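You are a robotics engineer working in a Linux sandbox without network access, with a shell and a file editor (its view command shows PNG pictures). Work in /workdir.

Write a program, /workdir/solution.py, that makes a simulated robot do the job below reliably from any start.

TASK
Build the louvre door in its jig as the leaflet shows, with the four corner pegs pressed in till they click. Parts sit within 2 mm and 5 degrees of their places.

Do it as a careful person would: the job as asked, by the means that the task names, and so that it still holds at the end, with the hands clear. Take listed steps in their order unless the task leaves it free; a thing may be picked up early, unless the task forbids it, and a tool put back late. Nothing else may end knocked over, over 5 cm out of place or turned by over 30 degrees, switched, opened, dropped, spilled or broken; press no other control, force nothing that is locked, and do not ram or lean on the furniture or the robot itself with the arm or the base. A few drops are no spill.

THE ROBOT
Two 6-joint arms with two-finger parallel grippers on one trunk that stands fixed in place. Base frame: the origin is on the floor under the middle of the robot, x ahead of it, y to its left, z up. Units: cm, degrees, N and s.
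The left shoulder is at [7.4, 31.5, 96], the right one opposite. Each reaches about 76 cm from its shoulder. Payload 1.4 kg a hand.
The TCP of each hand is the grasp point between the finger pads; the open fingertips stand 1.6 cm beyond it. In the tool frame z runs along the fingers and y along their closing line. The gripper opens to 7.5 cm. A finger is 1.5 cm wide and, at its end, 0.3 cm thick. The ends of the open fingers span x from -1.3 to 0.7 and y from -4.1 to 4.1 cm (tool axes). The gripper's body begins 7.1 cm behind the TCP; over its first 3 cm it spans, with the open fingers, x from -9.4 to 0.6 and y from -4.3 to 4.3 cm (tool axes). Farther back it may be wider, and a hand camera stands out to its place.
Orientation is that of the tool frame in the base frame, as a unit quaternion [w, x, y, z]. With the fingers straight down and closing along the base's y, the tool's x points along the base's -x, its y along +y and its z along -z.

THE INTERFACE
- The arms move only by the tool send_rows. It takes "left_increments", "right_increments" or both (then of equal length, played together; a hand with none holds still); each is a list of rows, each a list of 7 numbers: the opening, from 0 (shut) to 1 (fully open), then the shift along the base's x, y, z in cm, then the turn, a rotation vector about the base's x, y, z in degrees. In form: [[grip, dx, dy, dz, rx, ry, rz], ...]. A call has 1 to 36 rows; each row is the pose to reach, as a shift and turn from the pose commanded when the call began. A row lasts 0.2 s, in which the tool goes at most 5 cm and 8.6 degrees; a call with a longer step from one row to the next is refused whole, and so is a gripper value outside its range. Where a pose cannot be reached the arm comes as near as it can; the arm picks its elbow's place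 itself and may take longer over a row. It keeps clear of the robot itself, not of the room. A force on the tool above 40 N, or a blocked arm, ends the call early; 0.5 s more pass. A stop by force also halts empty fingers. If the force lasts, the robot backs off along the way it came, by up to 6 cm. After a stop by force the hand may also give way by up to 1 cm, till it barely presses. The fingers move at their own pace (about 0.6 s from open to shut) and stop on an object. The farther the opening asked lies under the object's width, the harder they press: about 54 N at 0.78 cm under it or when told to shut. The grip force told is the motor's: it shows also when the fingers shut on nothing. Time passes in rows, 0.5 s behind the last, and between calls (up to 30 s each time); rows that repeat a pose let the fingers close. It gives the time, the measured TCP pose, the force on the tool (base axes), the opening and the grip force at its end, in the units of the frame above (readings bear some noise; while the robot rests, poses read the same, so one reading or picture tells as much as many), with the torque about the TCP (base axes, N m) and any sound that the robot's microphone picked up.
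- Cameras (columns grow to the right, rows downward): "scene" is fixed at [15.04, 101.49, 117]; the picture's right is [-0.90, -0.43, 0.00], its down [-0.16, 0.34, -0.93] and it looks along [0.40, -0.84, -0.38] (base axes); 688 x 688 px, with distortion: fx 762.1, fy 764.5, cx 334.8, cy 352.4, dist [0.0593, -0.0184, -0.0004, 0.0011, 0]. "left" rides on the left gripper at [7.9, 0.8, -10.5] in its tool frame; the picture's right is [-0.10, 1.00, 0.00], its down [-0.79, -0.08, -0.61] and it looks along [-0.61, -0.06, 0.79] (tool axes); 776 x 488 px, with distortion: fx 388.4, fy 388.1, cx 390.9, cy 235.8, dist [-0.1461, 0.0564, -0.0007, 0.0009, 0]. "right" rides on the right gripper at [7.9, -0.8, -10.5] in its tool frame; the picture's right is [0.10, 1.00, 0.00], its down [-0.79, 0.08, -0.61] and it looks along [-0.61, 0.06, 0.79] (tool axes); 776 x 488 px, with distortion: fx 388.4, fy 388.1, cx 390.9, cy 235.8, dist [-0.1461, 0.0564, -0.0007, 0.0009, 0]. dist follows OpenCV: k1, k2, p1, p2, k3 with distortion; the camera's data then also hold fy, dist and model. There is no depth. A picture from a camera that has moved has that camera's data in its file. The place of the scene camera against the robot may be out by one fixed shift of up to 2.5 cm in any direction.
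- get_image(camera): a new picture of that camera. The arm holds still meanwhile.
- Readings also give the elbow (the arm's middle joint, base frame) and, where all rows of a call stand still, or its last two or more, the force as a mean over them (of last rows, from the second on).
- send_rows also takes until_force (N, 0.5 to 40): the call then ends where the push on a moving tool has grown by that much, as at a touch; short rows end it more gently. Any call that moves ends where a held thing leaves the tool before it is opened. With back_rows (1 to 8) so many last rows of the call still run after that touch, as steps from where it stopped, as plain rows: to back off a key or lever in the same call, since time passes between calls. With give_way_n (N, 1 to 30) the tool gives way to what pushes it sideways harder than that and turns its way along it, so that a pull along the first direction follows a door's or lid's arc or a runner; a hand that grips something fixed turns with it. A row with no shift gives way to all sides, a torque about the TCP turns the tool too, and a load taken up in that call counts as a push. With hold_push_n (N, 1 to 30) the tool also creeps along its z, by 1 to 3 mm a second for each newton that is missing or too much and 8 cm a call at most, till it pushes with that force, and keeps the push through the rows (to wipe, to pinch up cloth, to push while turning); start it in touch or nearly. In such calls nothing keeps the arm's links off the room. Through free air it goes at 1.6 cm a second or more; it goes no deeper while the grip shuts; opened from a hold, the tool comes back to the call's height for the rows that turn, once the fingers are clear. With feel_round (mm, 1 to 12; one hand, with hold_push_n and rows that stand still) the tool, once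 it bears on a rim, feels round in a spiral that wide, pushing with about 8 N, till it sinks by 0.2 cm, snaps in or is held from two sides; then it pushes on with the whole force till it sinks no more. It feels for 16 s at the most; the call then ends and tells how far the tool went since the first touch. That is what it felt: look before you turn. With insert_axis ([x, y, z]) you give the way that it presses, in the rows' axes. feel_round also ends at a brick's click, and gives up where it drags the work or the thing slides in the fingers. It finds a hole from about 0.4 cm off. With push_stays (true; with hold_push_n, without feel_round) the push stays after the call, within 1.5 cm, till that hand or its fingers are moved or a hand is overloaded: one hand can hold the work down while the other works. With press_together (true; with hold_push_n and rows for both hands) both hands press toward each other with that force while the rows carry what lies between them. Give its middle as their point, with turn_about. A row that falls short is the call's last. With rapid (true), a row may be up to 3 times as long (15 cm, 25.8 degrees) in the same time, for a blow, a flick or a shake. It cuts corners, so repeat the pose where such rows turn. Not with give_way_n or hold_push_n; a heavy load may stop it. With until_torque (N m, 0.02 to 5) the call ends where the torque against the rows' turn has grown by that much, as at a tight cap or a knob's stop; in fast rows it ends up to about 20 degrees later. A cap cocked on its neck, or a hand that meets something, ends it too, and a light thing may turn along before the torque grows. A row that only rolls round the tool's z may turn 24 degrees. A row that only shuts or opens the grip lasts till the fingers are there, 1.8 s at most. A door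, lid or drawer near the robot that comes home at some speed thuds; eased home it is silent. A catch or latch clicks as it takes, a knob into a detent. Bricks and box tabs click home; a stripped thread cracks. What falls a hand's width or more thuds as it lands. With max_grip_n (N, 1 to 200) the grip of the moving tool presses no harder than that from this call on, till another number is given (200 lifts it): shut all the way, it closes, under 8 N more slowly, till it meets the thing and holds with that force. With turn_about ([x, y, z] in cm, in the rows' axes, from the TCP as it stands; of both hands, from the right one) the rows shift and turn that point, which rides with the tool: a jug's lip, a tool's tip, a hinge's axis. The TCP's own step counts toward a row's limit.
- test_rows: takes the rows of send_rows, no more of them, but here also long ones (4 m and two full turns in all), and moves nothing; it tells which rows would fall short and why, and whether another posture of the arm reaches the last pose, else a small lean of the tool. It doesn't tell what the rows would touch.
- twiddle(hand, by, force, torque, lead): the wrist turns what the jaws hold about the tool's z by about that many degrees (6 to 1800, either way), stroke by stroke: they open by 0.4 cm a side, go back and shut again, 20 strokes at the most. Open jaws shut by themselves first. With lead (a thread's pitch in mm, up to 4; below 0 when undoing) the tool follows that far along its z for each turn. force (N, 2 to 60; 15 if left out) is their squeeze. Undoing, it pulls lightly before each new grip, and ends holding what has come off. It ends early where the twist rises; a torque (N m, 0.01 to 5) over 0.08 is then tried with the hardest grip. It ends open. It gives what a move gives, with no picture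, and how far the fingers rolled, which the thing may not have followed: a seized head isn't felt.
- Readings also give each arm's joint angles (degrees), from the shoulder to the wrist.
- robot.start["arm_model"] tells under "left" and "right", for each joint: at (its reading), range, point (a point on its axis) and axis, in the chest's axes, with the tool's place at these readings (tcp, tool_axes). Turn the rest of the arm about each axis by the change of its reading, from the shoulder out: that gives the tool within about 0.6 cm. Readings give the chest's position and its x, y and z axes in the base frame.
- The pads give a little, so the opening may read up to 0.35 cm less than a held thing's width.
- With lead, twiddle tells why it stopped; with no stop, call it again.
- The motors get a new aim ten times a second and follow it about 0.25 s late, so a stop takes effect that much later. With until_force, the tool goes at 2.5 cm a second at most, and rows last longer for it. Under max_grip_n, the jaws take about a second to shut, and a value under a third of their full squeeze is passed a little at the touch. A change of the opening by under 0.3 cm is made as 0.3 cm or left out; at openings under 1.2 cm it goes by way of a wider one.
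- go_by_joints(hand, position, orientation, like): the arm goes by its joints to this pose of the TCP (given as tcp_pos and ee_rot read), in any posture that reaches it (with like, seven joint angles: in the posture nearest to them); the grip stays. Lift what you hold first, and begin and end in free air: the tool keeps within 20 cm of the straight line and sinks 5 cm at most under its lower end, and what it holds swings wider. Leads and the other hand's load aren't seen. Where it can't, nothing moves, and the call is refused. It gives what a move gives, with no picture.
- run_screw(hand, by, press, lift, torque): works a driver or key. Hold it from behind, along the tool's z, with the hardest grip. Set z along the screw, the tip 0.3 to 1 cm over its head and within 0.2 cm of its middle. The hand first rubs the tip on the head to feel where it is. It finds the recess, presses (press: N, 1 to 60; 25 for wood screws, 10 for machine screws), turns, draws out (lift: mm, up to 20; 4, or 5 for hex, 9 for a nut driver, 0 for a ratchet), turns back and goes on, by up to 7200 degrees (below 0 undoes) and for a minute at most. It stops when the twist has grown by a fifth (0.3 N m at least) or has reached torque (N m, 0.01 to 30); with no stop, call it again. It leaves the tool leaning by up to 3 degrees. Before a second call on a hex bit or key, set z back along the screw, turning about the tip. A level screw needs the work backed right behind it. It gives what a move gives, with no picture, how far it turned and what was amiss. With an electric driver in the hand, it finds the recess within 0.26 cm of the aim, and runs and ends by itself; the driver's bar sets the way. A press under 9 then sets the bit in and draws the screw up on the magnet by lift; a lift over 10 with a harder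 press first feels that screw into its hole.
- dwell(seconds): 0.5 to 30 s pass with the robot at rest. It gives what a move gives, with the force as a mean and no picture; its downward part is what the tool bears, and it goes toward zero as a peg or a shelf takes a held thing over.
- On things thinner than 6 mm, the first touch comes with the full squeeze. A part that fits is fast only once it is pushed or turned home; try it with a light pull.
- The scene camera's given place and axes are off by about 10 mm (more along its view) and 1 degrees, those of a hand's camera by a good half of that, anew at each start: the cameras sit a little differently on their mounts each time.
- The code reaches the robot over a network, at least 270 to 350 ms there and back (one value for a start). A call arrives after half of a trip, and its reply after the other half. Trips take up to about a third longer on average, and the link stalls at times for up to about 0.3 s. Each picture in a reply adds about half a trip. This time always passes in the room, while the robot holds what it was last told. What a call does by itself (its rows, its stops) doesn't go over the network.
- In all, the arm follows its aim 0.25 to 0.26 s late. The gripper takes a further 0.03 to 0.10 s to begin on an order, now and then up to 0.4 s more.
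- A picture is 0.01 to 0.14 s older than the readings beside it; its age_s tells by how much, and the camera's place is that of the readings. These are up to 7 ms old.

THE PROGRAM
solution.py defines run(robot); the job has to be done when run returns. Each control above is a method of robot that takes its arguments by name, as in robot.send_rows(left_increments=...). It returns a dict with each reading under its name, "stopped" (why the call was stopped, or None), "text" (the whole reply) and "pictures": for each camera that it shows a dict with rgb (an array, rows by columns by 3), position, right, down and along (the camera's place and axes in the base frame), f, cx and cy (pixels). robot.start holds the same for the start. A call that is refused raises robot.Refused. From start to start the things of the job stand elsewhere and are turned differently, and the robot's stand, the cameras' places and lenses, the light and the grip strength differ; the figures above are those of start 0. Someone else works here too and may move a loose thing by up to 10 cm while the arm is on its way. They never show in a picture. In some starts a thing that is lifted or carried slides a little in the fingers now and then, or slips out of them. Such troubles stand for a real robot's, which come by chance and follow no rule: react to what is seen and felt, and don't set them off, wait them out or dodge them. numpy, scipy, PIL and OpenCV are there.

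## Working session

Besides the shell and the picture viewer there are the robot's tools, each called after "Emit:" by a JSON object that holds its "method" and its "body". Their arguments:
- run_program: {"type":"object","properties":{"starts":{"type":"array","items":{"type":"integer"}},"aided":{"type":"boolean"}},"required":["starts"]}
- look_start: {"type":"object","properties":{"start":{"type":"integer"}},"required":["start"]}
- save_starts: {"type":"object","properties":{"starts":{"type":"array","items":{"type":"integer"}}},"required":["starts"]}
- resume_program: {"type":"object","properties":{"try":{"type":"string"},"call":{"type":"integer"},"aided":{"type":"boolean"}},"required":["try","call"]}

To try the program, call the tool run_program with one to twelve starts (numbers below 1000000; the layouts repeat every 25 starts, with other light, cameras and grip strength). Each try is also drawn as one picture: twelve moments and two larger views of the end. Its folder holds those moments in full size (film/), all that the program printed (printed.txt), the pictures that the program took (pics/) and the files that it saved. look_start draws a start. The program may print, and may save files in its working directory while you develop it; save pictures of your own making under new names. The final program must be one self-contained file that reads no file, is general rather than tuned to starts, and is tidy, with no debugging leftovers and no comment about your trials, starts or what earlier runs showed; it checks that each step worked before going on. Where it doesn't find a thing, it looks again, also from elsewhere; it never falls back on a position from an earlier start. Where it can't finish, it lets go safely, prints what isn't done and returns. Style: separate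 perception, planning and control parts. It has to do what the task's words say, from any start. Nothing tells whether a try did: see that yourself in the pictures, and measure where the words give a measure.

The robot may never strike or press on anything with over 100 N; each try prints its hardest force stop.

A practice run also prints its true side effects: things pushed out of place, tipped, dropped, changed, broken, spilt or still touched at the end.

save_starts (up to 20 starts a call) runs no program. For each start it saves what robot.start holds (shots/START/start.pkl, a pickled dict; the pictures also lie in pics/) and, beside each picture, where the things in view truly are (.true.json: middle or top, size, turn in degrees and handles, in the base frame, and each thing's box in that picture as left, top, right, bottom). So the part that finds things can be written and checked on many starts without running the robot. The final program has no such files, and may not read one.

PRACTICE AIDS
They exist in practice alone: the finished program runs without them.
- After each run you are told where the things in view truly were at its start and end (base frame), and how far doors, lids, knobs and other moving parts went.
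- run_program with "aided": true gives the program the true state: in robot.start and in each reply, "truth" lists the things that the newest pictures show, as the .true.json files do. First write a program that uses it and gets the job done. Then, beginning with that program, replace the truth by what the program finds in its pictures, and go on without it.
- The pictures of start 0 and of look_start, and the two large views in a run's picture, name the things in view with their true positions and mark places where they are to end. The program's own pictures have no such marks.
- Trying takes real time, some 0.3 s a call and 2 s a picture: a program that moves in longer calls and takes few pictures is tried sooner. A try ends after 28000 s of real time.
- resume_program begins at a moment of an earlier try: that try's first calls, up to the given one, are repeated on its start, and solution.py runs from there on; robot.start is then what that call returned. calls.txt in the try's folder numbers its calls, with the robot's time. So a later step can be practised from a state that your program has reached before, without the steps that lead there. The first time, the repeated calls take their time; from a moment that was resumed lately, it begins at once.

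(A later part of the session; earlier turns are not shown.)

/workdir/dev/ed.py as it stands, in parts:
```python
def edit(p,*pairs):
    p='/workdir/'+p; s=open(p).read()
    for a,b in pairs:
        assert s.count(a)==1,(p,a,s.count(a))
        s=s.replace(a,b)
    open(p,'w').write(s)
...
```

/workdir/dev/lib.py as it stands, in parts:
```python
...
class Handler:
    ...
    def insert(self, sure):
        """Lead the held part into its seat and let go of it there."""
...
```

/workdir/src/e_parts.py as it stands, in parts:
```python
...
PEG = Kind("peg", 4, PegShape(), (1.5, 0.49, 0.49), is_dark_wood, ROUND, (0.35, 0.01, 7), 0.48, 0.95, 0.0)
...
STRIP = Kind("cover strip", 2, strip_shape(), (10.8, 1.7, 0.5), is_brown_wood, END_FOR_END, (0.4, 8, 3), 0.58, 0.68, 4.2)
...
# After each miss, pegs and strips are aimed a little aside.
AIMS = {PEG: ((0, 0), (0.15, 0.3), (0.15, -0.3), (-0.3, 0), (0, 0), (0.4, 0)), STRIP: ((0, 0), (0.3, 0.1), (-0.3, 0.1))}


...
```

```bash
cd /workdir; python - <<'E'
import sys; sys.path.insert(0,'dev')
from ed import *
edit('src/e_parts.py',
('''AIMS = {PEG: ((0, 0), (0.15, 0.3), (0.15, -0.3), (-0.3, 0), (0, 0), (0.4, 0)), STRIP: ((0, 0), (0.3, 0.1), (-0.3, 0.1))}''',
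'''AIMS = {PEG: ((0, 0), (0.15, 0.3), (0.15, -0.3), (-0.3, 0), (0, 0), (0.4, 0)),
        STRIP: ((0, 0), (-0.25, 0), (0.25, 0), (0, -0.25), (-0.35, 0.15), (0.3, 0.15), (0.15, -0.2), (-0.15, -0.2))}'''))
E
rm -rf dev/src_061; cp -r src dev/src_061; cat src/a_geometry.py src/c_arm.py
```

```text
"""Build the louvre door in its jig: stiles, rails, pegs, slats, cover strips.

Parts of this file: geometry, shapes, arm model, perception, planning, control, the job.
Lengths are in cm, angles in degrees.  A pose is a 4 x 4 matrix; a twist is a shift and a rotation vector.
"""
import contextlib
import copy
import dataclasses
import functools
import itertools

import cv2
import numpy as np
from scipy.spatial.transform import Rotation

HANDS = ("left", "right")
OTHER = {"left": "right", "right": "left"}
UP = np.array([0.0, 0.0, 1.0])
RANDOM = np.random.default_rng(0)


class Trouble(Exception):
    """A step did not work out."""


# ======================================================================================
# Geometry
# ======================================================================================

def rot(x=0.0, y=0.0, z=0.0):
    """Rotation matrix of a rotation vector."""
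    return cv2.Rodrigues(np.radians([x, y, z]))[0]


def rotvec(matrix):
    return np.degrees(Rotation.from_matrix(matrix).as_rotvec())


def pose(position=(0, 0, 0), matrix=None):
    out = np.eye(4)
    out[:3, 3] = position
    if matrix is not None:
        out[:3, :3] = matrix
    return out


def shift(x=0.0, y=0.0, z=0.0):
    return pose((x, y, z))


def turn(x=0.0, y=0.0, z=0.0):
    return pose(matrix=rot(x, y, z))


def inverse(a):
    return np.linalg.inv(a)


def apply(a, points):
    return np.asarray(points, float) @ a[:3, :3].T + a[:3, 3]


def from_twist(twist):
    return pose(twist[:3], rot(*twist[3:]))


def to_twist(a):
    return np.r_[a[:3, 3], rotvec(a[:3, :3])]


def between(a, b, share):
    """The pose that lies this share of the way from a to b."""
    return a @ from_twist(to_twist(inverse(a) @ b) * share)


def heading(a):
    return np.degrees(np.arctan2(a[1, 0], a[0, 0]))


def tilt(a):
    return np.degrees(np.arccos(np.clip(a[2, 2], -1, 1)))


def level(a, z=None):
    """The same place and heading, lying flat."""
    return pose((a[0, 3], a[1, 3], a[2, 3] if z is None else z), rot(z=heading(a)))


def spread(*sigmas):
    """Covariance of a twist with these six standard deviations."""
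    return np.diag(np.square(np.array(sigmas, float)))


def carry_spread(cov, frame):
    """Covariance of a twist about `frame`, as seen in the frame that `frame` is given in."""
    adjoint = np.zeros((6, 6))
    adjoint[:3, :3] = adjoint[3:, 3:] = frame[:3, :3]
    adjoint[:3, 3:] = np.radians(np.cross(frame[:3, 3], frame[:3, :3].T).T)
    return adjoint @ cov @ adjoint.T


class Blocks:
    """A set of boxes, each with a pose of its middle and its half sizes."""

    def __init__(self, poses=(), halves=()):
        self.poses = np.array(poses, float).reshape(-1, 4, 4)
        self.halves = np.array(halves, float).reshape(-1, 3)

    @staticmethod
    def box(corner, opposite, frame=None):
        corner, opposite = np.array(corner, float), np.array(opposite, float)
        middle = pose((corner + opposite) / 2)
        return Blocks([middle if frame is None else frame @ middle], [np.abs(opposite - corner) / 2])

    def __add__(self, other):
        return Blocks(np.concatenate([self.poses, other.poses]), np.concatenate([self.halves, other.halves]))

    def moved(self, a):
        return Blocks(a @ self.poses, self.halves)

    def local(self, points):
        return (points[None] - self.poses[:, None, :3, 3]) @ self.poses[:, :3, :3]

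    def near(self, point, radius):
        keep = self.distances(np.array([point]))[:, 0] < radius
        return Blocks(self.poses[keep], self.halves[keep])

    def distances(self, points):
        """Signed distance of each point from each box."""
        over = np.abs(self.local(points)) - self.halves[:, None]
        return np.linalg.norm(np.maximum(over, 0), axis=2) + np.minimum(over.max(2), 0)

    def distance(self, points):
        return self.distances(points).min(0, initial=99.0)

    def hide(self, points, eye, slack=0.03):
        """Which points cannot be seen from the eye."""
        start = self.local(points)
        way = self.local(np.array([eye])) - start
        way[np.abs(way) < 1e-9] = 1e-9
        half = self.halves[:, None] - slack
        one, two = (-half - start) / way, (half - start) / way
        enter, leave = np.minimum(one, two).max(2), np.maximum(one, two).min(2)
        return ((enter < leave) & (leave > 0) & (enter < 1)).any(0)


# ======================================================================================
# Arm model
# ======================================================================================

SIDE = {"left": 1, "right": -1}
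JOINT_LOW = np.array([-148.0, -88, 2, -88, 2, -118])
JOINT_HIGH = np.array([173.0, 118, 175, 88, 178, 118])
JOINT_STIFFNESS = np.array([90.0, 110, 85, 10, 10, 10])  # N m per radian
SHOULDER_OFFSET, UPPER_ARM, FOREARM, ELBOW_BEND, WRIST_LINK = 2.0, 26.4, 25.225, 13.76, 7.4
WRIST_TO_TCP = np.array([4.4, 0, 16.6])


def arm_base(hand):
    return np.array([6.0, 30.0 * SIDE[hand], 96.0])


def arm_points(hand, joints):
    """Shoulder, elbow, wrist pitch joint and wrist middle, and the tool's axes."""
    side = SIDE[hand]
    swing = rot(z=-side * joints[0])
    pitches = np.radians([joints[1], joints[1] + joints[2] - ELBOW_BEND, joints[1] + joints[2] + joints[3]])
    links = np.array([UPPER_ARM, FOREARM, WRIST_LINK])[:, None] * np.c_[np.sin(pitches), np.zeros(3), np.cos(pitches)]
    points = np.cumsum(np.vstack([[SHOULDER_OFFSET, 0, 0], links]), 0) @ swing.T + arm_base(hand)
    axes = swing @ rot(y=np.degrees(pitches[2])) @ rot(x=-side * (joints[4] - 90)) @ rot(z=-side * joints[5])
    return points, axes


def forward(hand, joints):
    points, axes = arm_points(hand, joints)
    return pose(points[3] + axes @ WRIST_TO_TCP, axes)


def backward(hand, tools):
    """Joint angles for one tool pose or an array of them; the elbow is straight where it is out of reach."""
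    side, axes = SIDE[hand], tools[..., :3, :3]
    wrist = tools[..., :3, 3] - axes @ WRIST_TO_TCP - arm_base(hand)
    swing = np.arctan2(wrist[..., 1], wrist[..., 0])
    cos, sin = np.cos(swing)[..., None], np.sin(swing)[..., None]
    outward, across = cos * axes[..., 0, :] + sin * axes[..., 1, :], cos * axes[..., 1, :] - sin * axes[..., 0, :]
    pitch = np.arctan2(outward[..., 2], axes[..., 2, 2]) % (2 * np.pi)
    out = np.hypot(wrist[..., 0], wrist[..., 1]) - SHOULDER_OFFSET - WRIST_LINK * np.sin(pitch)
    up = wrist[..., 2] - WRIST_LINK * np.cos(pitch)
    bend = np.clip((out ** 2 + up ** 2 - UPPER_ARM ** 2 - FOREARM ** 2) / (2 * UPPER_ARM * FOREARM), -1, 1)
    elbow = np.arccos(bend)
    lift = np.arctan2(out, up) - np.arctan2(FOREARM * np.sin(elbow), UPPER_ARM + FOREARM * bend)
    elbow = elbow + np.radians(ELBOW_BEND)
    return np.degrees(np.stack([-side * swing, lift, elbow, pitch - lift - elbow,
                                np.pi / 2 + side * np.arcsin(np.clip(across[..., 2], -1, 1)),
                                -side * np.arctan2(across[..., 0], across[..., 1])], -1))


def give(hand, joints, force):
    """By how much the soft joints yield when the fingertips push with this force."""
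    tips = np.array([apply(forward(hand, joints + step), (0, 0, FINGER_TIP)) for step in np.vstack([np.zeros(6), np.eye(6) * 0.01])])
    torques = np.degrees(tips[1:] - tips[0]) @ force
    return np.degrees(torques / JOINT_STIFFNESS)


def joint_room(joints):
    """Degrees left to the nearest joint limit or to a straight elbow; negative if there is none."""
    room = np.minimum(joints - JOINT_LOW, JOINT_HIGH - joints).min(-1)
    return np.minimum(room, (joints[..., 2] - ELBOW_BEND - 10) / 2)


class Calibration:
    """Maps joint readings to true tool poses: joint offsets, sag and the arm's foot, learnt from sightings of the jig."""

    ARM_SIGMAS = [1.5, 1.5, 1.5, 2.5, 2.5, 3.5] + [0.7, 0.7, 1.5, 1.0] + [0.5, 0.4, 0.3, 0.6, 0.6, 0.3]
    SIZE = len(ARM_SIGMAS)

    def __init__(self):
        self.state = np.zeros(2 * self.SIZE + 3)
        self.cov = np.diag(np.square(self.ARM_SIGMAS * 2 + [1.0] * 3))
        self.forget_jig(np.eye(4))

    def forget_jig(self, guess):
        self.state[-3:] = guess[0, 3], guess[1, 3], heading(guess)
        self.hold_jig()
        self.loosen_jig(5, 10)

    def hold_jig(self):
        self.cov[-3:], self.cov[:, -3:] = 0, 0

    def loosen_jig(self, distance, angle):
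        self.cov[-3:, -3:] += np.diag(np.square([distance, distance, angle]))

    def jig(self, state=None):
        x, y, yaw = (self.state if state is None else state)[-3:]
        return pose((x, y, JIG_FLOOR), rot(z=yaw))

    def tool(self, hand, joints, state=None):
        own = (self.state if state is None else state)[self.SIZE * HANDS.index(hand):][:self.SIZE]
        points, axes = arm_points(hand, joints)
        weight = points[3] + 5 * axes[:, 2]
        hinge = np.cross([0, 0, 1], points[0] - arm_base(hand)) / SHOULDER_OFFSET
        hinges = np.array([hinge, hinge, hinge, -SIDE[hand] * np.cross(hinge, points[3] - points[2]) / WRIST_LINK])
        levers = np.einsum("ij,ij->i", np.cross(weight - points, [0, 0, -1]), hinges)
        sag = np.r_[0, own[6:10] * (levers - [35, 25, 0, 0]) / [20, 20, 12, 12], 0]
        foot = pose(arm_base(hand))
        return foot @ from_twist(own[10:]) @ inverse(foot) @ forward(hand, joints + own[:6] + sag)

    def truly(self, hand, reading):
        """The true pose of the tool for a pose that is read."""
        joints = backward(hand, reading)
        return self.tool(hand, joints) @ inverse(forward(hand, joints)) @ reading

    def as_read(self, hand, tool):
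        """The pose that is read when the tool truly has this one."""
        reading = tool
        for _ in range(4):
            reading = tool @ inverse(self.truly(hand, reading)) @ reading
        return reading

    def room(self, hand, tools):
        """About how far the joints stay from their limits at these true poses."""
        joints = backward(hand, tools)
        return np.minimum(joint_room(joints), joint_room(joints - self.state[self.SIZE * HANDS.index(hand):][:6]))

    def slopes(self, function):
        here = inverse(function(self.state))
        return np.stack([to_twist(here @ function(self.state + step)) / 0.01
                         for step in np.eye(len(self.state)) * 0.01], 1)

    def tool_spread(self, hand, joints):
        """How far the tool may be from where it is thought to be, relative to the jig."""
        slopes = self.slopes(lambda state: inverse(self.jig(state)) @ self.tool(hand, joints, state))
        return slopes @ self.cov @ slopes.T

    def learn(self, hand, joints, tool_in_jig, cov):
        """Take in one measured pose of the tool relative to the jig."""
        def predicted(state):
            return inverse(self.jig(state)) @ self.tool(hand, joints, state)

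        before = self.state.copy()
        for _ in range(2):
            slopes = self.slopes(predicted)
            miss = to_twist(inverse(predicted(self.state)) @ tool_in_jig) + slopes @ (self.state - before)
            gain = self.cov @ slopes.T @ np.linalg.inv(slopes @ self.cov @ slopes.T + cov)
            self.state = before + gain @ miss
        self.cov = self.cov - gain @ slopes @ self.cov
        self.cov = (self.cov + self.cov.T) / 2
```

```bash
cd /workdir; cat src/d_perception.py; sed -n 1,145p src/b_shapes.py; sed -n 176,215p src/b_shapes.py
```

```text
# ======================================================================================
# Perception: pictures and the fitting of shapes to their edges
# ======================================================================================

ANGLE_BINS = 12
BENCH_AREA = (6, -78), (82, 82)


def picture_pose(picture):
    left, _, right = np.linalg.svd(np.array([picture["right"], picture["down"], picture["along"]]).T)
    return pose(picture["position"], left @ right)


def sample(image, pixels):
    """Bilinear values of an image at pixels given as rows x columns x 2."""
    pixels = pixels.astype(np.float32)
    return cv2.remap(image, pixels[..., 0], pixels[..., 1], cv2.INTER_LINEAR, borderMode=cv2.BORDER_REPLICATE)


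def edge_distances(slope_x, slope_y, strength):
    """For each edge direction, every pixel's distance from the nearest such edge, in quarters of a pixel."""
    channel = (slope_x ** 2 + slope_y ** 2).argmax(2)[..., None]
    dx, dy = (np.take_along_axis(slope, channel, 2)[..., 0] for slope in (slope_x, slope_y))
    edges = cv2.Canny((dx * 16).astype(np.int16), (dy * 16).astype(np.int16), 8 * strength, 16 * strength,
                      L2gradient=True) > 0
    angle = np.arctan2(dy, dx) % np.pi * (ANGLE_BINS / np.pi)
    half = ANGLE_BINS / 2
    gaps = ((~edges | (np.abs((angle - k + half) % ANGLE_BINS - half) > 1)).astype(np.uint8) for k in range(ANGLE_BINS))
    return np.stack([cv2.convertScaleAbs(cv2.distanceTransform(gap, cv2.DIST_L2, 3), alpha=4) for gap in gaps])


def without_cast(image):
    """The picture with colours such that the gripper's body, at its lower edge, has its usual warm black."""
    body = np.median(image[400:440, 230:540].reshape(-1, 3), 0) + 1
    gains = np.clip(np.array([1.16, 1, 0.86]) * body[1] / body, 0.75, 1.3).astype(np.float32)
    return (255 - 255 * (1 - image.clip(0, 255) / 255) ** gains).astype(np.uint8)


def angle_bin(along):
    return np.round(np.arctan2(along[..., 0], -along[..., 1]) % np.pi * (ANGLE_BINS / np.pi)).astype(int) % ANGLE_BINS


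class View:
    """One picture of a hand camera, with the camera's pose and the part that the gripper leaves free."""

    def __init__(self, picture, tool, mount, opening=None, hand=None, reading=None):
        self.picture, self.rgb = picture, picture["rgb"]
        self.height, self.width = self.rgb.shape[:2]
        self.focal = np.array([picture["f"], picture["fy"]])
        self.centre = np.array([picture["cx"], picture["cy"]])
        self.dist = np.array(picture["dist"], float)
        self.tool, self.mount, self.hand, self.reading = tool, mount, hand, reading
        smooth = cv2.GaussianBlur(self.rgb.astype(np.float32), (0, 0), 0.7)
        self.slope_x = cv2.Sobel(smooth, -1, 1, 0, ksize=3) / 8
        self.slope_y = cv2.Sobel(smooth, -1, 0, 1, ksize=3) / 8
        self.balanced = without_cast(smooth)
        self.free = self.clear_of_gripper(opening)
        self.doubt = self._distances = None

    @property
    def camera(self):
        return self.tool @ self.mount

    def in_common(self, other):
        """This picture with only the edges that the other one shows, too: those of what rides with the camera."""
        view = copy.copy(self)
        weaker = (other.slope_x ** 2 + other.slope_y ** 2 - self.slope_x ** 2 - self.slope_y ** 2).sum(2, keepdims=True) < 0
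        view.slope_x, view.slope_y = np.where(weaker, other.slope_x, self.slope_x), np.where(weaker, other.slope_y, self.slope_y)
        view._distances = None
        return view

    def edge_distance(self, bins, rows, columns):
        if self._distances is None:
            grain = np.median(np.abs(self.slope_x).max(2))
            self._distances = edge_distances(self.slope_x, self.slope_y, np.clip(4.5 * grain, 3.0, 6.0))
        return self._distances[bins, rows, columns] / 4

    def clear_of_gripper(self, opening):
        covered = np.zeros((self.height, self.width), np.uint8)
        for piece in gripper_pieces(opening) if opening is not None else ():
            pixels = self.project(apply(inverse(self.mount), piece))
            cv2.fillConvexPoly(covered, cv2.convexHull(pixels.round().astype(np.int32)), 1)
        covered[[0, -1]] = covered[:, [0, -1]] = 1
        return cv2.dilate(covered, np.ones((7, 7))) == 0

    def project(self, points):
        """Pixels of points given in the camera's frame."""
        depth = np.maximum(points[..., 2], 0.5)
        x, y = points[..., 0] / depth, points[..., 1] / depth
        k1, k2, p1, p2, k3 = self.dist
        r = np.minimum(x * x + y * y, 2.5)
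        gain = 1 + r * (k1 + r * (k2 + r * k3))
        return np.stack([x * gain + 2 * p1 * x * y + p2 * (r + 2 * x * x),
                         y * gain + p1 * (r + 2 * y * y) + 2 * p2 * x * y], -1) * self.focal + self.centre

    def pixels(self, points):
        """Pixels of points given in the base frame."""
        return self.project(apply(inverse(self.camera), points))

    def indices(self, pixels):
        return (pixels[..., 1].round().clip(0, self.height - 1).astype(int),
                pixels[..., 0].round().clip(0, self.width - 1).astype(int))

    def shows(self, points):
        return self.free[self.indices(self.pixels(points))] & (apply(inverse(self.camera), points)[..., 2] > 3)

    def colours(self, points):
        return self.balanced[self.indices(self.pixels(points))].astype(float)


class Sighting:
    """A shape's pose as fitted in one picture."""

    def __init__(self, place, information, cov, seen, hits):
        self.pose, self.information, self.cov = place, information, cov
        self.seen, self.hits = seen, hits
        self.count = int(hits.sum())
        self.share = self.count / max(len(seen), 1)

    @property
    def merit(self):
        return self.count - 0.6 * (len(self.seen) - self.count)


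def visible_edges(view, shape, place, others):
    """The shape's edge samples that nothing hides, with their pixels and their directions in the picture."""
    to_camera = inverse(view.camera) @ place
    eye = inverse(to_camera)[:3, 3]
    points, tangents = shape.edges(eye)
    inside = apply(to_camera, points)
    pixels = view.project(inside)
    along = view.project(apply(to_camera, points + 0.02 * tangents)) - pixels
    length = np.linalg.norm(along, axis=1)
    seen = np.flatnonzero((inside[:, 2] > 3) & (length * inside[:, 2] > 0.005 * view.focal[0]))
    blocks = shape.blocks if others is None else shape.blocks + others.moved(inverse(place))
    seen = seen[~blocks.hide(points[seen], eye)]
    return seen, points[seen], pixels[seen], along[seen] / length[seen, None]


def search_pose(views, shape, place, cov, others=None, rounds=10, tries=300):
    """Annealed random search for the pose at which the shape's edges lie on edges of the pictures."""
    outlines = []
    for view in views:
        _, points, pixels, along = visible_edges(view, shape, place, others)
        keep = RANDOM.permutation(np.flatnonzero((np.abs(pixels - view.centre) < view.centre + 40).all(1)))[:220]
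        outlines += [(view, points[keep], angle_bin(along[keep]))] if len(keep) >= 8 else []
    if not outlines:
        return place
    stiffness, mean, scatter, blur = np.linalg.inv(cov), np.zeros(6), cov, None
    for step in range(rounds):
        twists = RANDOM.multivariate_normal(mean, scatter, tries * (4 if step == 0 else 1))
        twists[0] = mean
        turns = Rotation.from_rotvec(np.radians(twists[:, 3:])).as_matrix().transpose(0, 2, 1)
        score = -0.5 * ((twists @ stiffness) * twists).sum(1)
        for view, points, bins in outlines:
            pixels = view.project(apply(inverse(view.camera) @ place, points @ turns + twists[:, None, :3]))
            blur = blur or np.clip(np.median(pixels.std(0)) / 3, 1.5, 8)
            rows, columns = view.indices(pixels)
            match = 1 / (1 + (view.edge_distance(bins, rows, columns) / blur) ** 2) - 0.45
            score += (match * view.free[rows, columns]).sum(1)
        best = twists[np.argsort(-score)[:tries // 10]]
        mean, scatter = best[:8].mean(0), 1.1 * np.cov(best.T) + 1e-4 * cov
        blur = max(1.2 if len(views) == 1 else 2.5, 0.8 * blur)
    return place @ from_twist(best[0])


def edge_peaks(view, pixels, along, reach):
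    """Offsets and strengths of the picture's edges across each sample."""
    normals = np.c_[-along[:, 1], along[:, 0]]
    steps = np.arange(-reach - 1, reach + 2.0)
    lines = pixels[:, None] + steps[None, :, None] * normals[:, None]
    dx, dy = (sum(sample(slope, lines + aside * along[:, None]) for aside in (-1.5, 0, 1.5)) / 3
              for slope in (view.slope_x, view.slope_y))
    across = np.linalg.norm(dx * normals[:, :1, None] + dy * normals[:, 1:, None], axis=2)
    askew = np.linalg.norm(dx * along[:, :1, None] + dy * along[:, 1:, None], axis=2)[:, 1:-1]
    before, here, after = across[:, :-2], across[:, 1:-1], across[:, 2:]
    peak = (here > before) & (here >= after) & (here > 3) & (askew < 0.45 * here)
    offsets = steps[1:-1] + np.where(peak, 0.5 * (before - after) / np.minimum(before - 2 * here + after, -1e-6), 0)
    return normals, offsets, np.where(peak, here, 0)


def refine_pose(view, shape, place, guess, cov, others=None, reaches=(4, 3)):
    """Robust least squares on the edges near the shape's outline, held to the guess by its covariance."""
    stiffness, to_view = np.linalg.inv(cov), inverse(view.camera)
    nudges = [from_twist(step) for step in np.eye(6) * 0.01]
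    for reach in reaches:
        seen, points, pixels, along = visible_edges(view, shape, place, others)
        free = view.free[view.indices(pixels)]
        seen, points, pixels, along = seen[free], points[free], pixels[free], along[free]
        if len(seen) < 6:
            return Sighting(place, np.zeros((6, 6)), cov, seen, np.zeros(len(seen), bool))
        normals, offsets, strengths = edge_peaks(view, pixels, along, reach)
        rows = np.arange(len(seen))

        def across(at):
            return ((view.project(apply(to_view @ at, points)) - pixels) * normals).sum(1)

        slopes = np.stack([across(place @ nudge) for nudge in nudges], 1) / 0.01
        for width in np.maximum(reach * np.array([0.6, 0.45, 0.35, 0.28, 0.25]), 0.7):
            now = across(place)
            appeal = np.sqrt(strengths) * np.exp(-0.5 * ((offsets - now[:, None]) / (1.5 * width)) ** 2)
            chosen = appeal.argmax(1)
            found, miss = appeal[rows, chosen] > 1e-3, offsets[rows, chosen] - now
            weights = found / (1 + (miss / width) ** 2) ** 2
            information = slopes.T @ (slopes * weights[:, None])
            pull = slopes.T @ (weights * miss) - stiffness @ to_twist(inverse(guess) @ place)
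            place = place @ from_twist(np.linalg.solve(information + stiffness, pull))
    return Sighting(place, information, np.linalg.inv(information + stiffness), seen, found & (np.abs(miss) < 1.3))


def locate(view, shape, guess, cov, others=None, searches=2, enough=None):
    """The best fit of a shape near a guess; cov is the guess's covariance in the shape's own frame.

    With `enough`, the search is repeated for a while till the picture shows that share of the edges.
    """
    def worth(fit):
        away = to_twist(inverse(guess) @ fit.pose)
        return fit.merit - 0.5 * away @ np.linalg.solve(cov, away)

    best = refine_pose(view, shape, guess, guess, cov, others)
    for count in range(searches if enough is None else 8 * searches):
        if count >= searches and best.share > enough:
            break
        start = search_pose([view], shape, guess, cov, others)
        reaches = (4, 3) if count < searches else (12, 8, 5, 3)
        best = max(best, refine_pose(view, shape, start, guess, cov, others, reaches), key=worth)
    return best


def locate_either(view, shape, guess, narrow, wide, others=None, handicap=5):
    """Fit with the narrow covariance, unless the wide one gives a clearly better fit; tells whether it did."""
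    near, far = (locate(view, shape, guess, cov, others, enough=0.55) for cov in (narrow, wide))
    LOG(f"      either {near.count} {near.share:.2f} {far.count} {far.share:.2f} gain {far.merit - near.merit:.0f}", to_twist(inverse(guess) @ far.pose))  # dev
    return (far, True) if far.merit > near.merit + handicap + 0.1 * far.count else (near, False)


def propose(views, half_sizes, has_colour, height):
    """Flat poses, best first, at which a rectangle at this height matches the pictures' edges and colour."""
    length, width = half_sizes
    cell = 0.5 if width > 5 else 0.25 if length > 5 else 0.15
    middles = np.array([view.camera[:2, 3] + 22 * view.camera[:2, 2] for view in views])
    low, high = np.maximum(middles.min(0) - 36, BENCH_AREA[0]), np.minimum(middles.max(0) + 36, BENCH_AREA[1])
    ground = np.stack([*np.meshgrid(*map(np.arange, low, high, (cell, cell)), [height], indexing="ij")], -1)[:, :, 0]
    layers, weights = np.zeros((ANGLE_BINS + 1, *ground.shape[:2]), np.float32), 0.0
    for view in views:
        pixels, away = view.pixels(ground), np.linalg.norm(ground - view.camera[:3, 3], axis=2)
        weight = view.shows(ground) * ((view.camera[2, 3] - height) / away) ** 2
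        rows, columns = view.indices(pixels)
        per_x, per_y = np.gradient(pixels, axis=(0, 1))
        for k, angle in enumerate(np.arange(ANGLE_BINS) * np.pi / ANGLE_BINS):
            gap = view.edge_distance(angle_bin(per_x * np.cos(angle) + per_y * np.sin(angle)), rows, columns)
            layers[k] += weight * (1 / (1 + (gap * away / view.focal[0] / (1.4 * cell)) ** 2) - 0.4)
        layers[-1] += weight * np.where(has_colour(view.balanced[rows, columns].astype(np.float32)), 0.2, -1.0)
        weights = weights + weight
    margin = int(np.hypot(length, width) / cell) + 2
    layers = np.pad((layers / np.maximum(weights, 0.3)).astype(np.float32), ((0, 0), (margin,) * 2, (margin,) * 2))
    outline, inside = rectangle(length, width, 3 * cell)
    best, best_yaw = np.zeros(ground.shape[:2], np.float32), np.zeros(ground.shape[:2])
    for yaw in np.arange(0, 180, 100 * cell / length):
        along = outline.tangents @ rot(z=yaw).T
        bins = np.round(np.arctan2(along[:, 1], along[:, 0]) * ANGLE_BINS / np.pi).astype(int) % ANGLE_BINS
        places = np.round(np.vstack([outline.points, inside]) @ rot(z=yaw).T / cell).astype(int) + margin
        score = np.zeros_like(best)
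        for k, (x, y, _) in zip(np.r_[bins, [-1] * len(inside)], places):
            score += layers[k, x:x + len(best), y:y + best.shape[1]]
        best_yaw[score > best] = yaw
        np.maximum(best, score, out=best)
    best /= 0.6 * len(outline.points) + 0.2 * len(inside)
    while best.max() > 0.15:
        peak = np.unravel_index(best.argmax(), best.shape)
        found = pose(ground[peak], rot(z=best_yaw[peak]))
        best[(np.abs(apply(inverse(found), ground)[..., :2]) < (length, max(width, 0.8))).all(2)] = 0
        yield found


def rectangle(length, width, spacing):
    """The outline of a rectangle with these half sizes, and some points within it."""
    outline = Shape()
    for e in BOTH:
        outline.line((-length, e * width, 0), (length, e * width, 0), max(7, int(1.3 * length / spacing)))
        outline.line((e * length, -width, 0), (e * length, width, 0), max(3, int(1.3 * width / spacing)))
    along = np.linspace(-0.85, 0.85, max(6, int(length / spacing)))
    return outline, np.c_[along * length, np.resize([0.45, -0.45], len(along)) * width, 0 * along]


# ======================================================================================
# Shapes: a part has its origin in its middle and its length along x
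# ======================================================================================

BENCH, TRAY_TOP, JIG_FLOOR = 74.0, 74.9, 76.6
PANEL, DOOR_TOP, SLANT = 0.25, 2.8, 35.0
BOTH = (1, -1)


class Shape:
    """Edge samples and solid blocks of a rigid thing."""

    def __init__(self):
        self.points, self.tangents, self.blocks = np.zeros((0, 3)), np.zeros((0, 3)), Blocks()

    def add_edges(self, points, tangents):
        self.points = np.vstack([self.points, points])
        self.tangents = np.vstack([self.tangents, np.broadcast_to(tangents, np.shape(points))])

    def line(self, start, end, count):
        start, way = np.array(start, float), np.subtract(end, start)
        self.add_edges(start + np.outer(np.arange(1, count + 1) / (count + 1), way), way / np.linalg.norm(way))

    def circle(self, middle, radius, count=12):
        angles = np.arange(count) * 2 * np.pi / count
        self.add_edges(middle + radius * np.c_[np.cos(angles), np.sin(angles), 0 * angles],
                       np.c_[-np.sin(angles), np.cos(angles), 0 * angles])

    def box(self, corner, opposite):
        self.blocks += Blocks.box(corner, opposite)

    def include(self, other, place):
        self.add_edges(apply(place, other.points), other.tangents @ place[:3, :3].T)
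        self.blocks += other.blocks.moved(place)

    def edges(self, eye):
        return self.points, self.tangents


class PegShape(Shape):
    """A chamfered cylinder, whose outline depends on where it is seen from."""

    RADIUS, HALF, CHAMFER = 0.49, 1.5, 0.11

    def __init__(self):
        super().__init__()
        self.box((-self.HALF, -0.33, -0.33), (self.HALF, 0.33, 0.33))

    def edges(self, eye):
        outline, shoulder = Shape(), self.HALF - self.CHAMFER
        facing, graze = np.arctan2(eye[2], eye[1]), np.arccos(min(self.RADIUS / np.hypot(eye[1], eye[2]), 1))
        angles = facing + np.arange(20) * np.pi / 10
        radial = np.c_[0 * angles, np.cos(angles), np.sin(angles)]
        for end in BOTH:
            flank = self.RADIUS * np.array([0, np.cos(facing + end * graze), np.sin(facing + end * graze)])
            outline.line(flank - (shoulder, 0, 0), flank + (shoulder, 0, 0), 10)
            axial = np.array([end, 0, 0])
            for reach, radius, face in ((shoulder, self.RADIUS, radial), (self.HALF, self.RADIUS - self.CHAMFER, axial)):
                ring = reach * axial + radius * radial
                seen = (((eye - ring) * face).sum(1) > 0) != (((eye - ring) * (radial + axial)).sum(1) > 0)
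                seen |= face is axial and eye @ axial > 0.55 * np.linalg.norm(eye)
                outline.add_edges(ring[seen], np.cross([1, 0, 0], radial[seen]))
        return outline.points, outline.tangents


def jig_shape():
    """The origin is the middle of the jig's floor; x points away from the red corners."""
    shape, length, width, depth = Shape(), 16.1, 13.3, JIG_FLOOR - BENCH
    shape.box((-length, -width, -depth), (length, width, 0))
    shape.box((-10.75, -7.75, 0), (10.75, 7.75, PANEL))
    for e in BOTH:
        for x, y, z, count in ((length, width, 0, 24), (length, width, -depth, 20), (10.75, 7.75, PANEL, 12)):
            shape.line((-x, e * y, z), (x, e * y, z), count)
            shape.line((e * x, -y, z), (e * x, y, z), count - 4)
        for t in BOTH:
            shape.line((e * length, t * width, 0), (e * length, t * width, -depth), 3)
            for z, bevel, sides in ((0, 0, 6), (0.79, 0, 2), (0.98, 0.21, 6)):
                x, y = 14.59 + bevel, 11.59 + bevel
                ring = [(10.37, y), (x, y), (x, 7.37), (15.78, 7.37), (15.78, 12.78), (10.37, 12.78), (10.37, y)]
                for a, b, count in zip(ring, ring[1:], (6, 6, 2, 8, 8, 2)[:sides]):
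                    shape.line((e * a[0], t * a[1], z), (e * b[0], t * b[1], z), count)
                for corner in ((10.37, y), (x, 7.37)) if z else ():
                    shape.box((e * corner[0], t * corner[1], 0), (e * 15.78, t * 12.78, z))
    return shape


def stile_shape(side):
    """The slots open toward -y on the left stile (side 1), toward +y on the right one, and sink toward +x."""
    shape, slope = Shape(), np.tan(np.radians(SLANT))
    outer, inner, back = 1.8 * side, -1.8 * side, -1.0 * side
    shape.box((-14.5, -1.8, -1.4), (14.5, 1.8, -0.08))
    shape.box((-10.88, -1.8, -0.08), (10.88, 1.8, 1.32))
    shape.line((-10.88, outer, 1.38), (10.88, outer, 1.38), 24)
    for e in BOTH:
        shape.line((-14.5, e * 1.8, -1.4), (14.5, e * 1.8, -1.4), 16)
        for y in (outer, inner):
            shape.line((e * 10.88, y, 0), (e * 14.5, y, 0), 5)
            shape.line((e * 10.88, y, 0), (e * 10.88, y, 1.4), 2)
            shape.line((e * 14.5, y, 0), (e * 14.5, y, -1.4), 2)
        for x, z in ((14.5, -1.4), (14.5, 0), (10.88, 0), (10.88, 1.4)):
            shape.line((e * x, -1.8, z), (e * x, 1.8, z), 6)
        shape.circle((e * 12.7, 0, -0.08), 0.5, 10)
        shape.circle((e * 8.0, 0, 1.32), 0.41, 8)
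    for x in np.arange(-9, 10, 2.0):
        shape.line((x - 0.39, inner, 1.37), (x - 0.39, back, 1.37), 2)
        shape.line((x - 1.2, back, 1.38), (x - 0.39, back, 1.38), 1)
        shape.line((x - 0.39, inner, 1.4), (x + 0.5, inner, 1.4), 1)
        for wall in (x - 0.22, x + 0.57):
            shape.line((wall - 1.2 * slope, inner, 1.2), (wall + 0.8 * slope, inner, -0.8), 3)
    return shape


def rail_shape():
    shape = Shape()
    shape.box((-11.5, -1.8, 0), (11.5, 1.8, 1.4))
    shape.box((-7.88, -1.78, -1.4), (7.88, 1.78, 0))
    for e in BOTH:
        shape.line((-11.5, e * 1.8, 1.4), (11.5, e * 1.8, 1.4), 26)
        shape.line((-7.88, e * 1.78, -1.4), (7.88, e * 1.78, -1.4), 12)
        for x, z in ((11.5, 1.4), (11.5, 0), (7.88, -1.4)):
            shape.line((e * x, -1.8, z), (e * x, 1.8, z), 6)
        for y in (1.79, -1.79):
            shape.line((e * 7.88, y, 0), (e * 11.5, y, 0), 4)
            shape.line((e * 7.88, y, 0), (e * 7.88, y, -1.4), 2)
            shape.line((e * 11.5, y, 0), (e * 11.5, y, 1.4), 2)
        shape.circle((e * 9.7, 0, 1.4), 0.5, 12)
    return shape


def slat_shape():
    """Seen edge-on, a slat's ends are told from what lies behind by where its long edges stop: they are sampled closely there."""
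    shape, along = Shape(), 8.47 * np.sin(np.radians(np.linspace(-80, 80, 22)))
    for y, z in ((0.31, 1.11), (0.15, 1.3)):
        shape.box((-8.55, -y, -z), (8.55, y, z))
    for a, b in itertools.product(BOTH, BOTH):
        for y, z in ((0.31, 1.11), (0.15, 1.3)):
            shape.add_edges([(x, a * y, b * z) for x in along], (1, 0, 0))
        shape.line((a * 8.54, b * 0.31, -1.3), (a * 8.54, b * 0.31, 1.3), 5)
        shape.line((a * 8.65, -0.16, b * 1.18), (a * 8.65, 0.16, b * 1.18), 8)
        shape.line((a * 8.54, -0.16, b * 1.3), (a * 8.54, 0.16, b * 1.3), 4)
    return shape



FINGER_TIP, FINGER_FRONT, FINGER_REAR = 1.6, 0.6, -0.72
# Sections of a finger: place along the tool's z, rear edge along x, thickness.
FINGER_SECTIONS = [(1.6, -0.72, 0.28), (-1.1, -3.0, 0.75), (-5.0, -6.4, 2.4), (-6.1, -9.4, 2.4)]


def gripper_pieces(opening):
    """Points whose convex hulls cover the fingers and the gripper's body, in the tool frame."""
    pieces = []
    for side in BOTH:
        rings = [np.array([(x, side * (opening / 2 + y), z) for x in (FINGER_FRONT, rear) for y in (0, thick)])
                 for z, rear, thick in FINGER_SECTIONS]
        pieces += [np.vstack([a, (a + b) / 2, b]) for a, b in zip(rings, rings[1:])]
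    pieces.append(np.array(list(itertools.product((0.7, -9.4), np.linspace(-3.7, 3.7, 5), (-6.1, -7.1)))))
    pieces.append(np.array(list(itertools.product((0.3, -9.4), np.linspace(-4.5, 4.5, 5), (-7.1, -10.1)))))
    return pieces


def finger_shape(hand, opening):
    """The outlines of the fingers as the hand's camera sees them."""
    shape = Shape()
    for side in BOTH:
        def at(x, y, z):
            return x, side * SIDE[hand] * (opening / 2 + y), z

        front, tip = at(FINGER_FRONT, 0, FINGER_TIP), at(FINGER_FRONT, 0.278, FINGER_TIP)
        knee, rear = at(FINGER_FRONT, 0.753, -1.1), at(-0.726, 0, FINGER_TIP)
        shape.line(front, tip, 3)
        shape.line(tip, knee, 12)
        shape.line(knee, at(FINGER_FRONT, 1.96, -4.0), 14)
        if opening > 2:
            shape.line(front, rear, 5)
            shape.line(rear, at(-4.17, 0.146, -2.5), 16)
        if side < 0 and opening > 4:
            shape.line(at(FINGER_FRONT, 0.5, -6.094), at(FINGER_FRONT, 2.2, -6.094), 8)
    return shape
```

```bash
cd /workdir; for f in src/*.py; do grep -v '  # dev$' $f | awk -v f=$(basename $f .py) 'length($0)>120{c++} END{print f,c}'; done; awk 'length($0)>120 && $0!~/# dev$/ {print substr(FILENAME,5,3) FNR ":" $0}' src/*.py | sed 's/:  */: /'
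```

```text
a_geometry 
b_shapes 2
c_arm 2
d_perception 2
e_parts 9
e_scene 13
f_planning 22
h_control 10
i_scout 6
j_handler 4
k_job 4
b_s60: for reach, radius, face in ((shoulder, self.RADIUS, radial), (self.HALF, self.RADIUS - self.CHAMFER, axial)):
b_s133: """Seen edge-on, a slat's ends are told from what lies behind by where its long edges stop: they are sampled closely there."""
c_a56: tips = np.array([apply(forward(hand, joints + step), (0, 0, FINGER_TIP)) for step in np.vstack([np.zeros(6), np.eye(6) * 0.01])])
c_a68: """Maps joint readings to true tool poses: joint offsets, sag and the arm's foot, learnt from sightings of the jig."""
d_p69: weaker = (other.slope_x ** 2 + other.slope_y ** 2 - self.slope_x ** 2 - self.slope_y ** 2).sum(2, keepdims=True) < 0
d_p70: view.slope_x, view.slope_y = np.where(weaker, other.slope_x, self.slope_x), np.where(weaker, other.slope_y, self.slope_y)
e_p48: """The ways in which it may lie: rolls about its length that look alike from above, and the heights of its top."""
e_p81:LEFT_STILE = Kind("left stile", 1, stile_shape(1), (14.5, 1.8, 1.4), is_pale_wood, AS_IT_IS, (0.25, 2, 2), 0.7, 1.7, 2.5)
e_p82:RIGHT_STILE = Kind("right stile", 1, stile_shape(-1), (14.5, 1.8, 1.4), is_pale_wood, AS_IT_IS, (0.25, 2, 2), 0.7, 1.7, 2.5)
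e_p86:STRIP = Kind("cover strip", 2, strip_shape(), (10.8, 1.7, 0.5), is_brown_wood, END_FOR_END, (0.4, 8, 3), 0.58, 0.68, 4.2)
e_p123: outside = np.median(gaps) > (0.05 if self.kind is PEG else -0.25) and gaps.min() > -0.15 - 0.08 * self.kind.size[0]
e_p136: return np.mean(np.min([body.distance(self.spine + lift) for lift in lifts], 0) < (1.2 if self.kind is SLAT else 0.3)) > 0.3
e_p145: "rail": [(-0.35, -0.5, 2.7, 4, 8, 0), (-0.35, -0.5, 1.45, 4, 8, 0), (0.7, -0.5, 1.35, 4, 8, 0), (0.7, -0.5, 0.8, 0, 8, 0),
e_p222: pegs = [Seat(f"{end} {side} peg", PEG, shift(12.7 * ends[end], 9.7 * sides[side], 3.6) @ turn(y=90), LEAD_IN["peg"], [rail])
e_p224: slats = [Seat(f"slat {k + 1}", SLAT, shift(9 - 2 * k, 0, 1.65) @ turn(y=-SLANT) @ turn(z=90), LEAD_IN["slat"], stiles)
e_s42: """The work is laid out round the jig: the leaflet leans back behind it, and a wall may be at the bench's end."""
e_s46: fixtures += Blocks.box((0, -self.leaflet_side, -1), (12, self.leaflet_side, 32), middle @ shift(22) @ turn(y=24))
e_s57: return any(16.1 < abs(place[0, 3]) < 17 and -2 < place[1, 3] < 27 and abs(place[1, 0]) > 0.9 for place in places)
e_s72: return kind.count - len(self.known(kind)) - sum(seat.kind is kind and seat.taken is not None for seat in self.seats)
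e_s185: narrow, wide = spread(0.07 * length, 0.05, 0.05, 0, 0, 0), spread(0.3 * length, 0.4, 0.3, 0, 8 / length, 10 / length)
e_s201: if self.in_work_area(top) and others.distance(top[None, :3, 3])[0] > 0.2 + 0.6 * (first is SLAT))
e_s203: tries = [Part(kind, top @ shift(z=-depth) @ turn(z=yaw) @ turn(x=roll), carry_spread(cov, turn(x=-roll)))
e_s226: starts += [part.pose @ shift(x) for x in (2, -2, 4, -4) if kind in (LEFT_STILE, RIGHT_STILE)]  # the slots look alike
e_s229: tries.append(search_pose(views, kind.shape, search_pose(views, kind.shape, start, wide, others), wide / 6, others))
e_s233: tries += [Part(kind, search_pose(views, kind.shape, level(part.pose), flat, others), flat / 12) for _ in range(2)]
e_s278: fit, slid = locate_either(view, kind.shape, view.tool @ held, steady, loose, handicap={SLAT: 25, PEG: 5, STRIP: 4}.get(kind, 1))
e_s280: swivelled = (view.tool @ shift(z=1) @ turn(y=angle) @ shift(z=-1) @ held for angle in (15, -15, 30, -30, 45, -45))
e_s283: fit, slid = max((fit for fit in fits if fit.share > 0.55 and fit.count > 12), key=lambda fit: fit.merit, default=fit), True
f_p152: Each entry is one pose of the part in the shut fingers, with its width and the ways to come by it: cost, tool pose, roll.
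f_p174: yield inverse(square) @ part.pose, 2 * width, cost + np.abs(slants) @ (1 / 4, 1 / 6), tools, np.array(slants)[:, 0]
f_p180: Twisted by more than its play, it would take the rack along: it is levered out about its other end, which holds the rack down.
f_p186: return np.array([corner @ shift(z=-sink) @ turn(y=end * angle) for angle, sink in ((5, 0.2), (14, 0.25))]) @ inverse(corner)
f_p209: if part.kind is SLAT and scene.calibration.room(hand, loosening(part, tools[k], rolls[k])[-1] @ tools[k]) < 1:
f_p211: gaps = [(working_gap(scene, hand, tools[k], width + 2 * margin, obstacles), margin) for margin in (0.7, 0.5, 0.3)]
f_p220: """The best of these ways to take a part, with the best of these poses in the jig's frame to bring it to; or None."""
f_p244: best = best_delivery(scene, hand, options, targets, extras, seat, obstacles, best.cost if best else np.inf) or best
f_p259: """The cost of meeting the other hand at these poses, from straight behind them and with the wrist on its own side."""
f_p274: for (grip, width, costs, _, _), same in itertools.product(grips(Part(kind, np.eye(4), None), seat), kind.symmetries[::2]):
f_p278: total = costs[0] + giving + meeting_costs(scene.calibration, taker, places @ inverse(hold)) + max(0, 1.5 - gap)
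f_p279: options.append((Plan(total.min(), taker, Part(kind, places[total.argmin()], None), hold, width, width + 1.8, 0), hold))
f_p294: """A handy place to put a part down: the first slot of the rack that is free and in reach, or where the first stile lay."""
f_p344: return plan_move(scene, seat, [part for part in parts if scene.over_jig(part.pose)]) or plan_move(scene, seat, parts)
f_p353: plans += [plan for part in parts if targets and (plan := best_plan(scene, part, targets, onward, None, pushed_aside))]
f_p400: flanks, outline = (apply(frame, [(x, side * width, height - 0.3) for x in np.linspace(-length, length, 9) for side in BOTH])
f_p402: return max((rot(z=angle) @ (distance, 0, 0) for distance in (0, 1.2, 2, 3, 5) for angle in range(0, 360, 30)), key=room)
f_p425: return shift(max(min(x, farthest), nearest), y, JIG_FLOOR) @ turn(z=square + np.clip(heading(scene.jig) - square, -4, 4))
f_p434: """The stroke that brings the jig nearest to the goal: hand, tool pose in the jig's frame, opening, last tool pose; or None."""
f_p455: """The cost and the tool's poses for holding this corner while the jig goes this way; it may swivel in the fingers."""
f_p463: if costs[k] < np.inf and all(working_gap(scene, hand, tool, CORNER_WIDTH + 1.2, obstacles) > 0.3 for tool in paths[k]):
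f_p486: costs, paths = zip(*(carrying_grip(scene, hand, half @ corner, way) for hand, half in zip(HANDS, END_FOR_END)))
h_c13: """One call for one arm or for both in step, each with its poses as read; gives the number of rows, or 0 if any fell short."""
h_c43: self.width, self.force, self.reply = reply[f"{self.hand}_gripper_width"], reply[f"{self.hand}_contact_force"], reply
h_c68: rows.append(np.r_[self.opening / FULL_OPENING, at[:3, 3] - start[:3, 3], rotvec(at[:3, :3] @ start[:3, :3].T)])
h_c101: aim = forward(self.hand, joints + give(self.hand, joints, force)) @ inverse(forward(self.hand, joints)) @ reading
h_c124: if gone > length - 0.25 or np.linalg.norm(force) > 20 or not self.push(shift(*FLEX * force) @ wanted, force):
h_c139: if not moved or force > 42 or self.force[2] > 32 or np.linalg.norm((self.tool - tool)[:2] @ FINGERTIPS[:, 3]) > 1.6:
h_c152: """Go by the shortest free way to a pose (a little lower, if need be), carrying these points or else with this opening."""
h_c154: return min(clearance(self.calibration.truly(self.hand, reading), width, obstacles, load), clearance(reading, width, CHEST))
h_c157: end = next((end for end in ends if joint_room(backward(self.hand, end)) > 0.5 and (end is ends[0] or gap(end) > 0.3)), ends[0])
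h_c203: fit = locate(View(picture, np.eye(4), self.given_mount), finger_shape(self.hand, opening), place, cov, searches=4)
i_s89: for x, y, distance, yaw, pitch, roll in ((-4, 0, 30, -25, 10, 0), (-5, 4, 27, -90, 10, -20), (4, 4, 25, -85, 20, 30),
i_s105: for by, x, y in places + [("right", 44, 2), ("left", 40, 10), ("right", 32, -10), ("left", 52, 20), ("right", 52, -15)]:
i_s112: """The jig's pose as this picture shows it; if it isn't there, it is looked for and the step has to begin anew."""
i_s129: return self.pictures(hand, [(max(x0 + x, 26 if abs(how[1]) < 45 else 20), y0 + y, *how) for x, y, *how in stations])
i_s152: """Look closely at the likeliest of these readings of missing parts; notes and gives those that are borne out."""
i_s157: near = any(guess.overlaps(part) or np.linalg.norm((guess.pose - part.pose)[:2, 3]) < 1.5 * (kind is PEG) for part in checked)
j_h75: """Bring the held part to this pose of the tool, and see how it sits in the fingers; gives a picture from there."""
j_h181: for _ in range({SLAT: 1, PEG: 3, STRIP: 3}.get(kind, 2)):  # a slat that hangs up swivels in the fingers, and has to be taken anew
j_h234: """From above it, see where the jig is and grip it with this pose of the tool in its frame; gives the jig's pose or None."""
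j_h254: if all(self.grasp_jig(arm, grips[hand]) is not None and arm.holds(CORNER_WIDTH) for hand, arm in arms.items()):
k_j25: if seat.kind is SLAT and plan.seat and plan.cost > 7 and np.linalg.norm((plan.part.pose - taken_from)[:2, 3]) > 2.5:
k_j36: """This picture, if any, and then more of them from round the seat; slats and strips have to be seen from the side."""
k_j41: yield self.rig.look_at(hand, (self.scene.jig @ seat.pose)[:3, 3], 20 if seat.kind is PEG else 26, yaw * SIDE[hand], pitch)
k_j110: """Look over the parts of a step once more; gives those that this picture does not bear out, which count as not done."""
```

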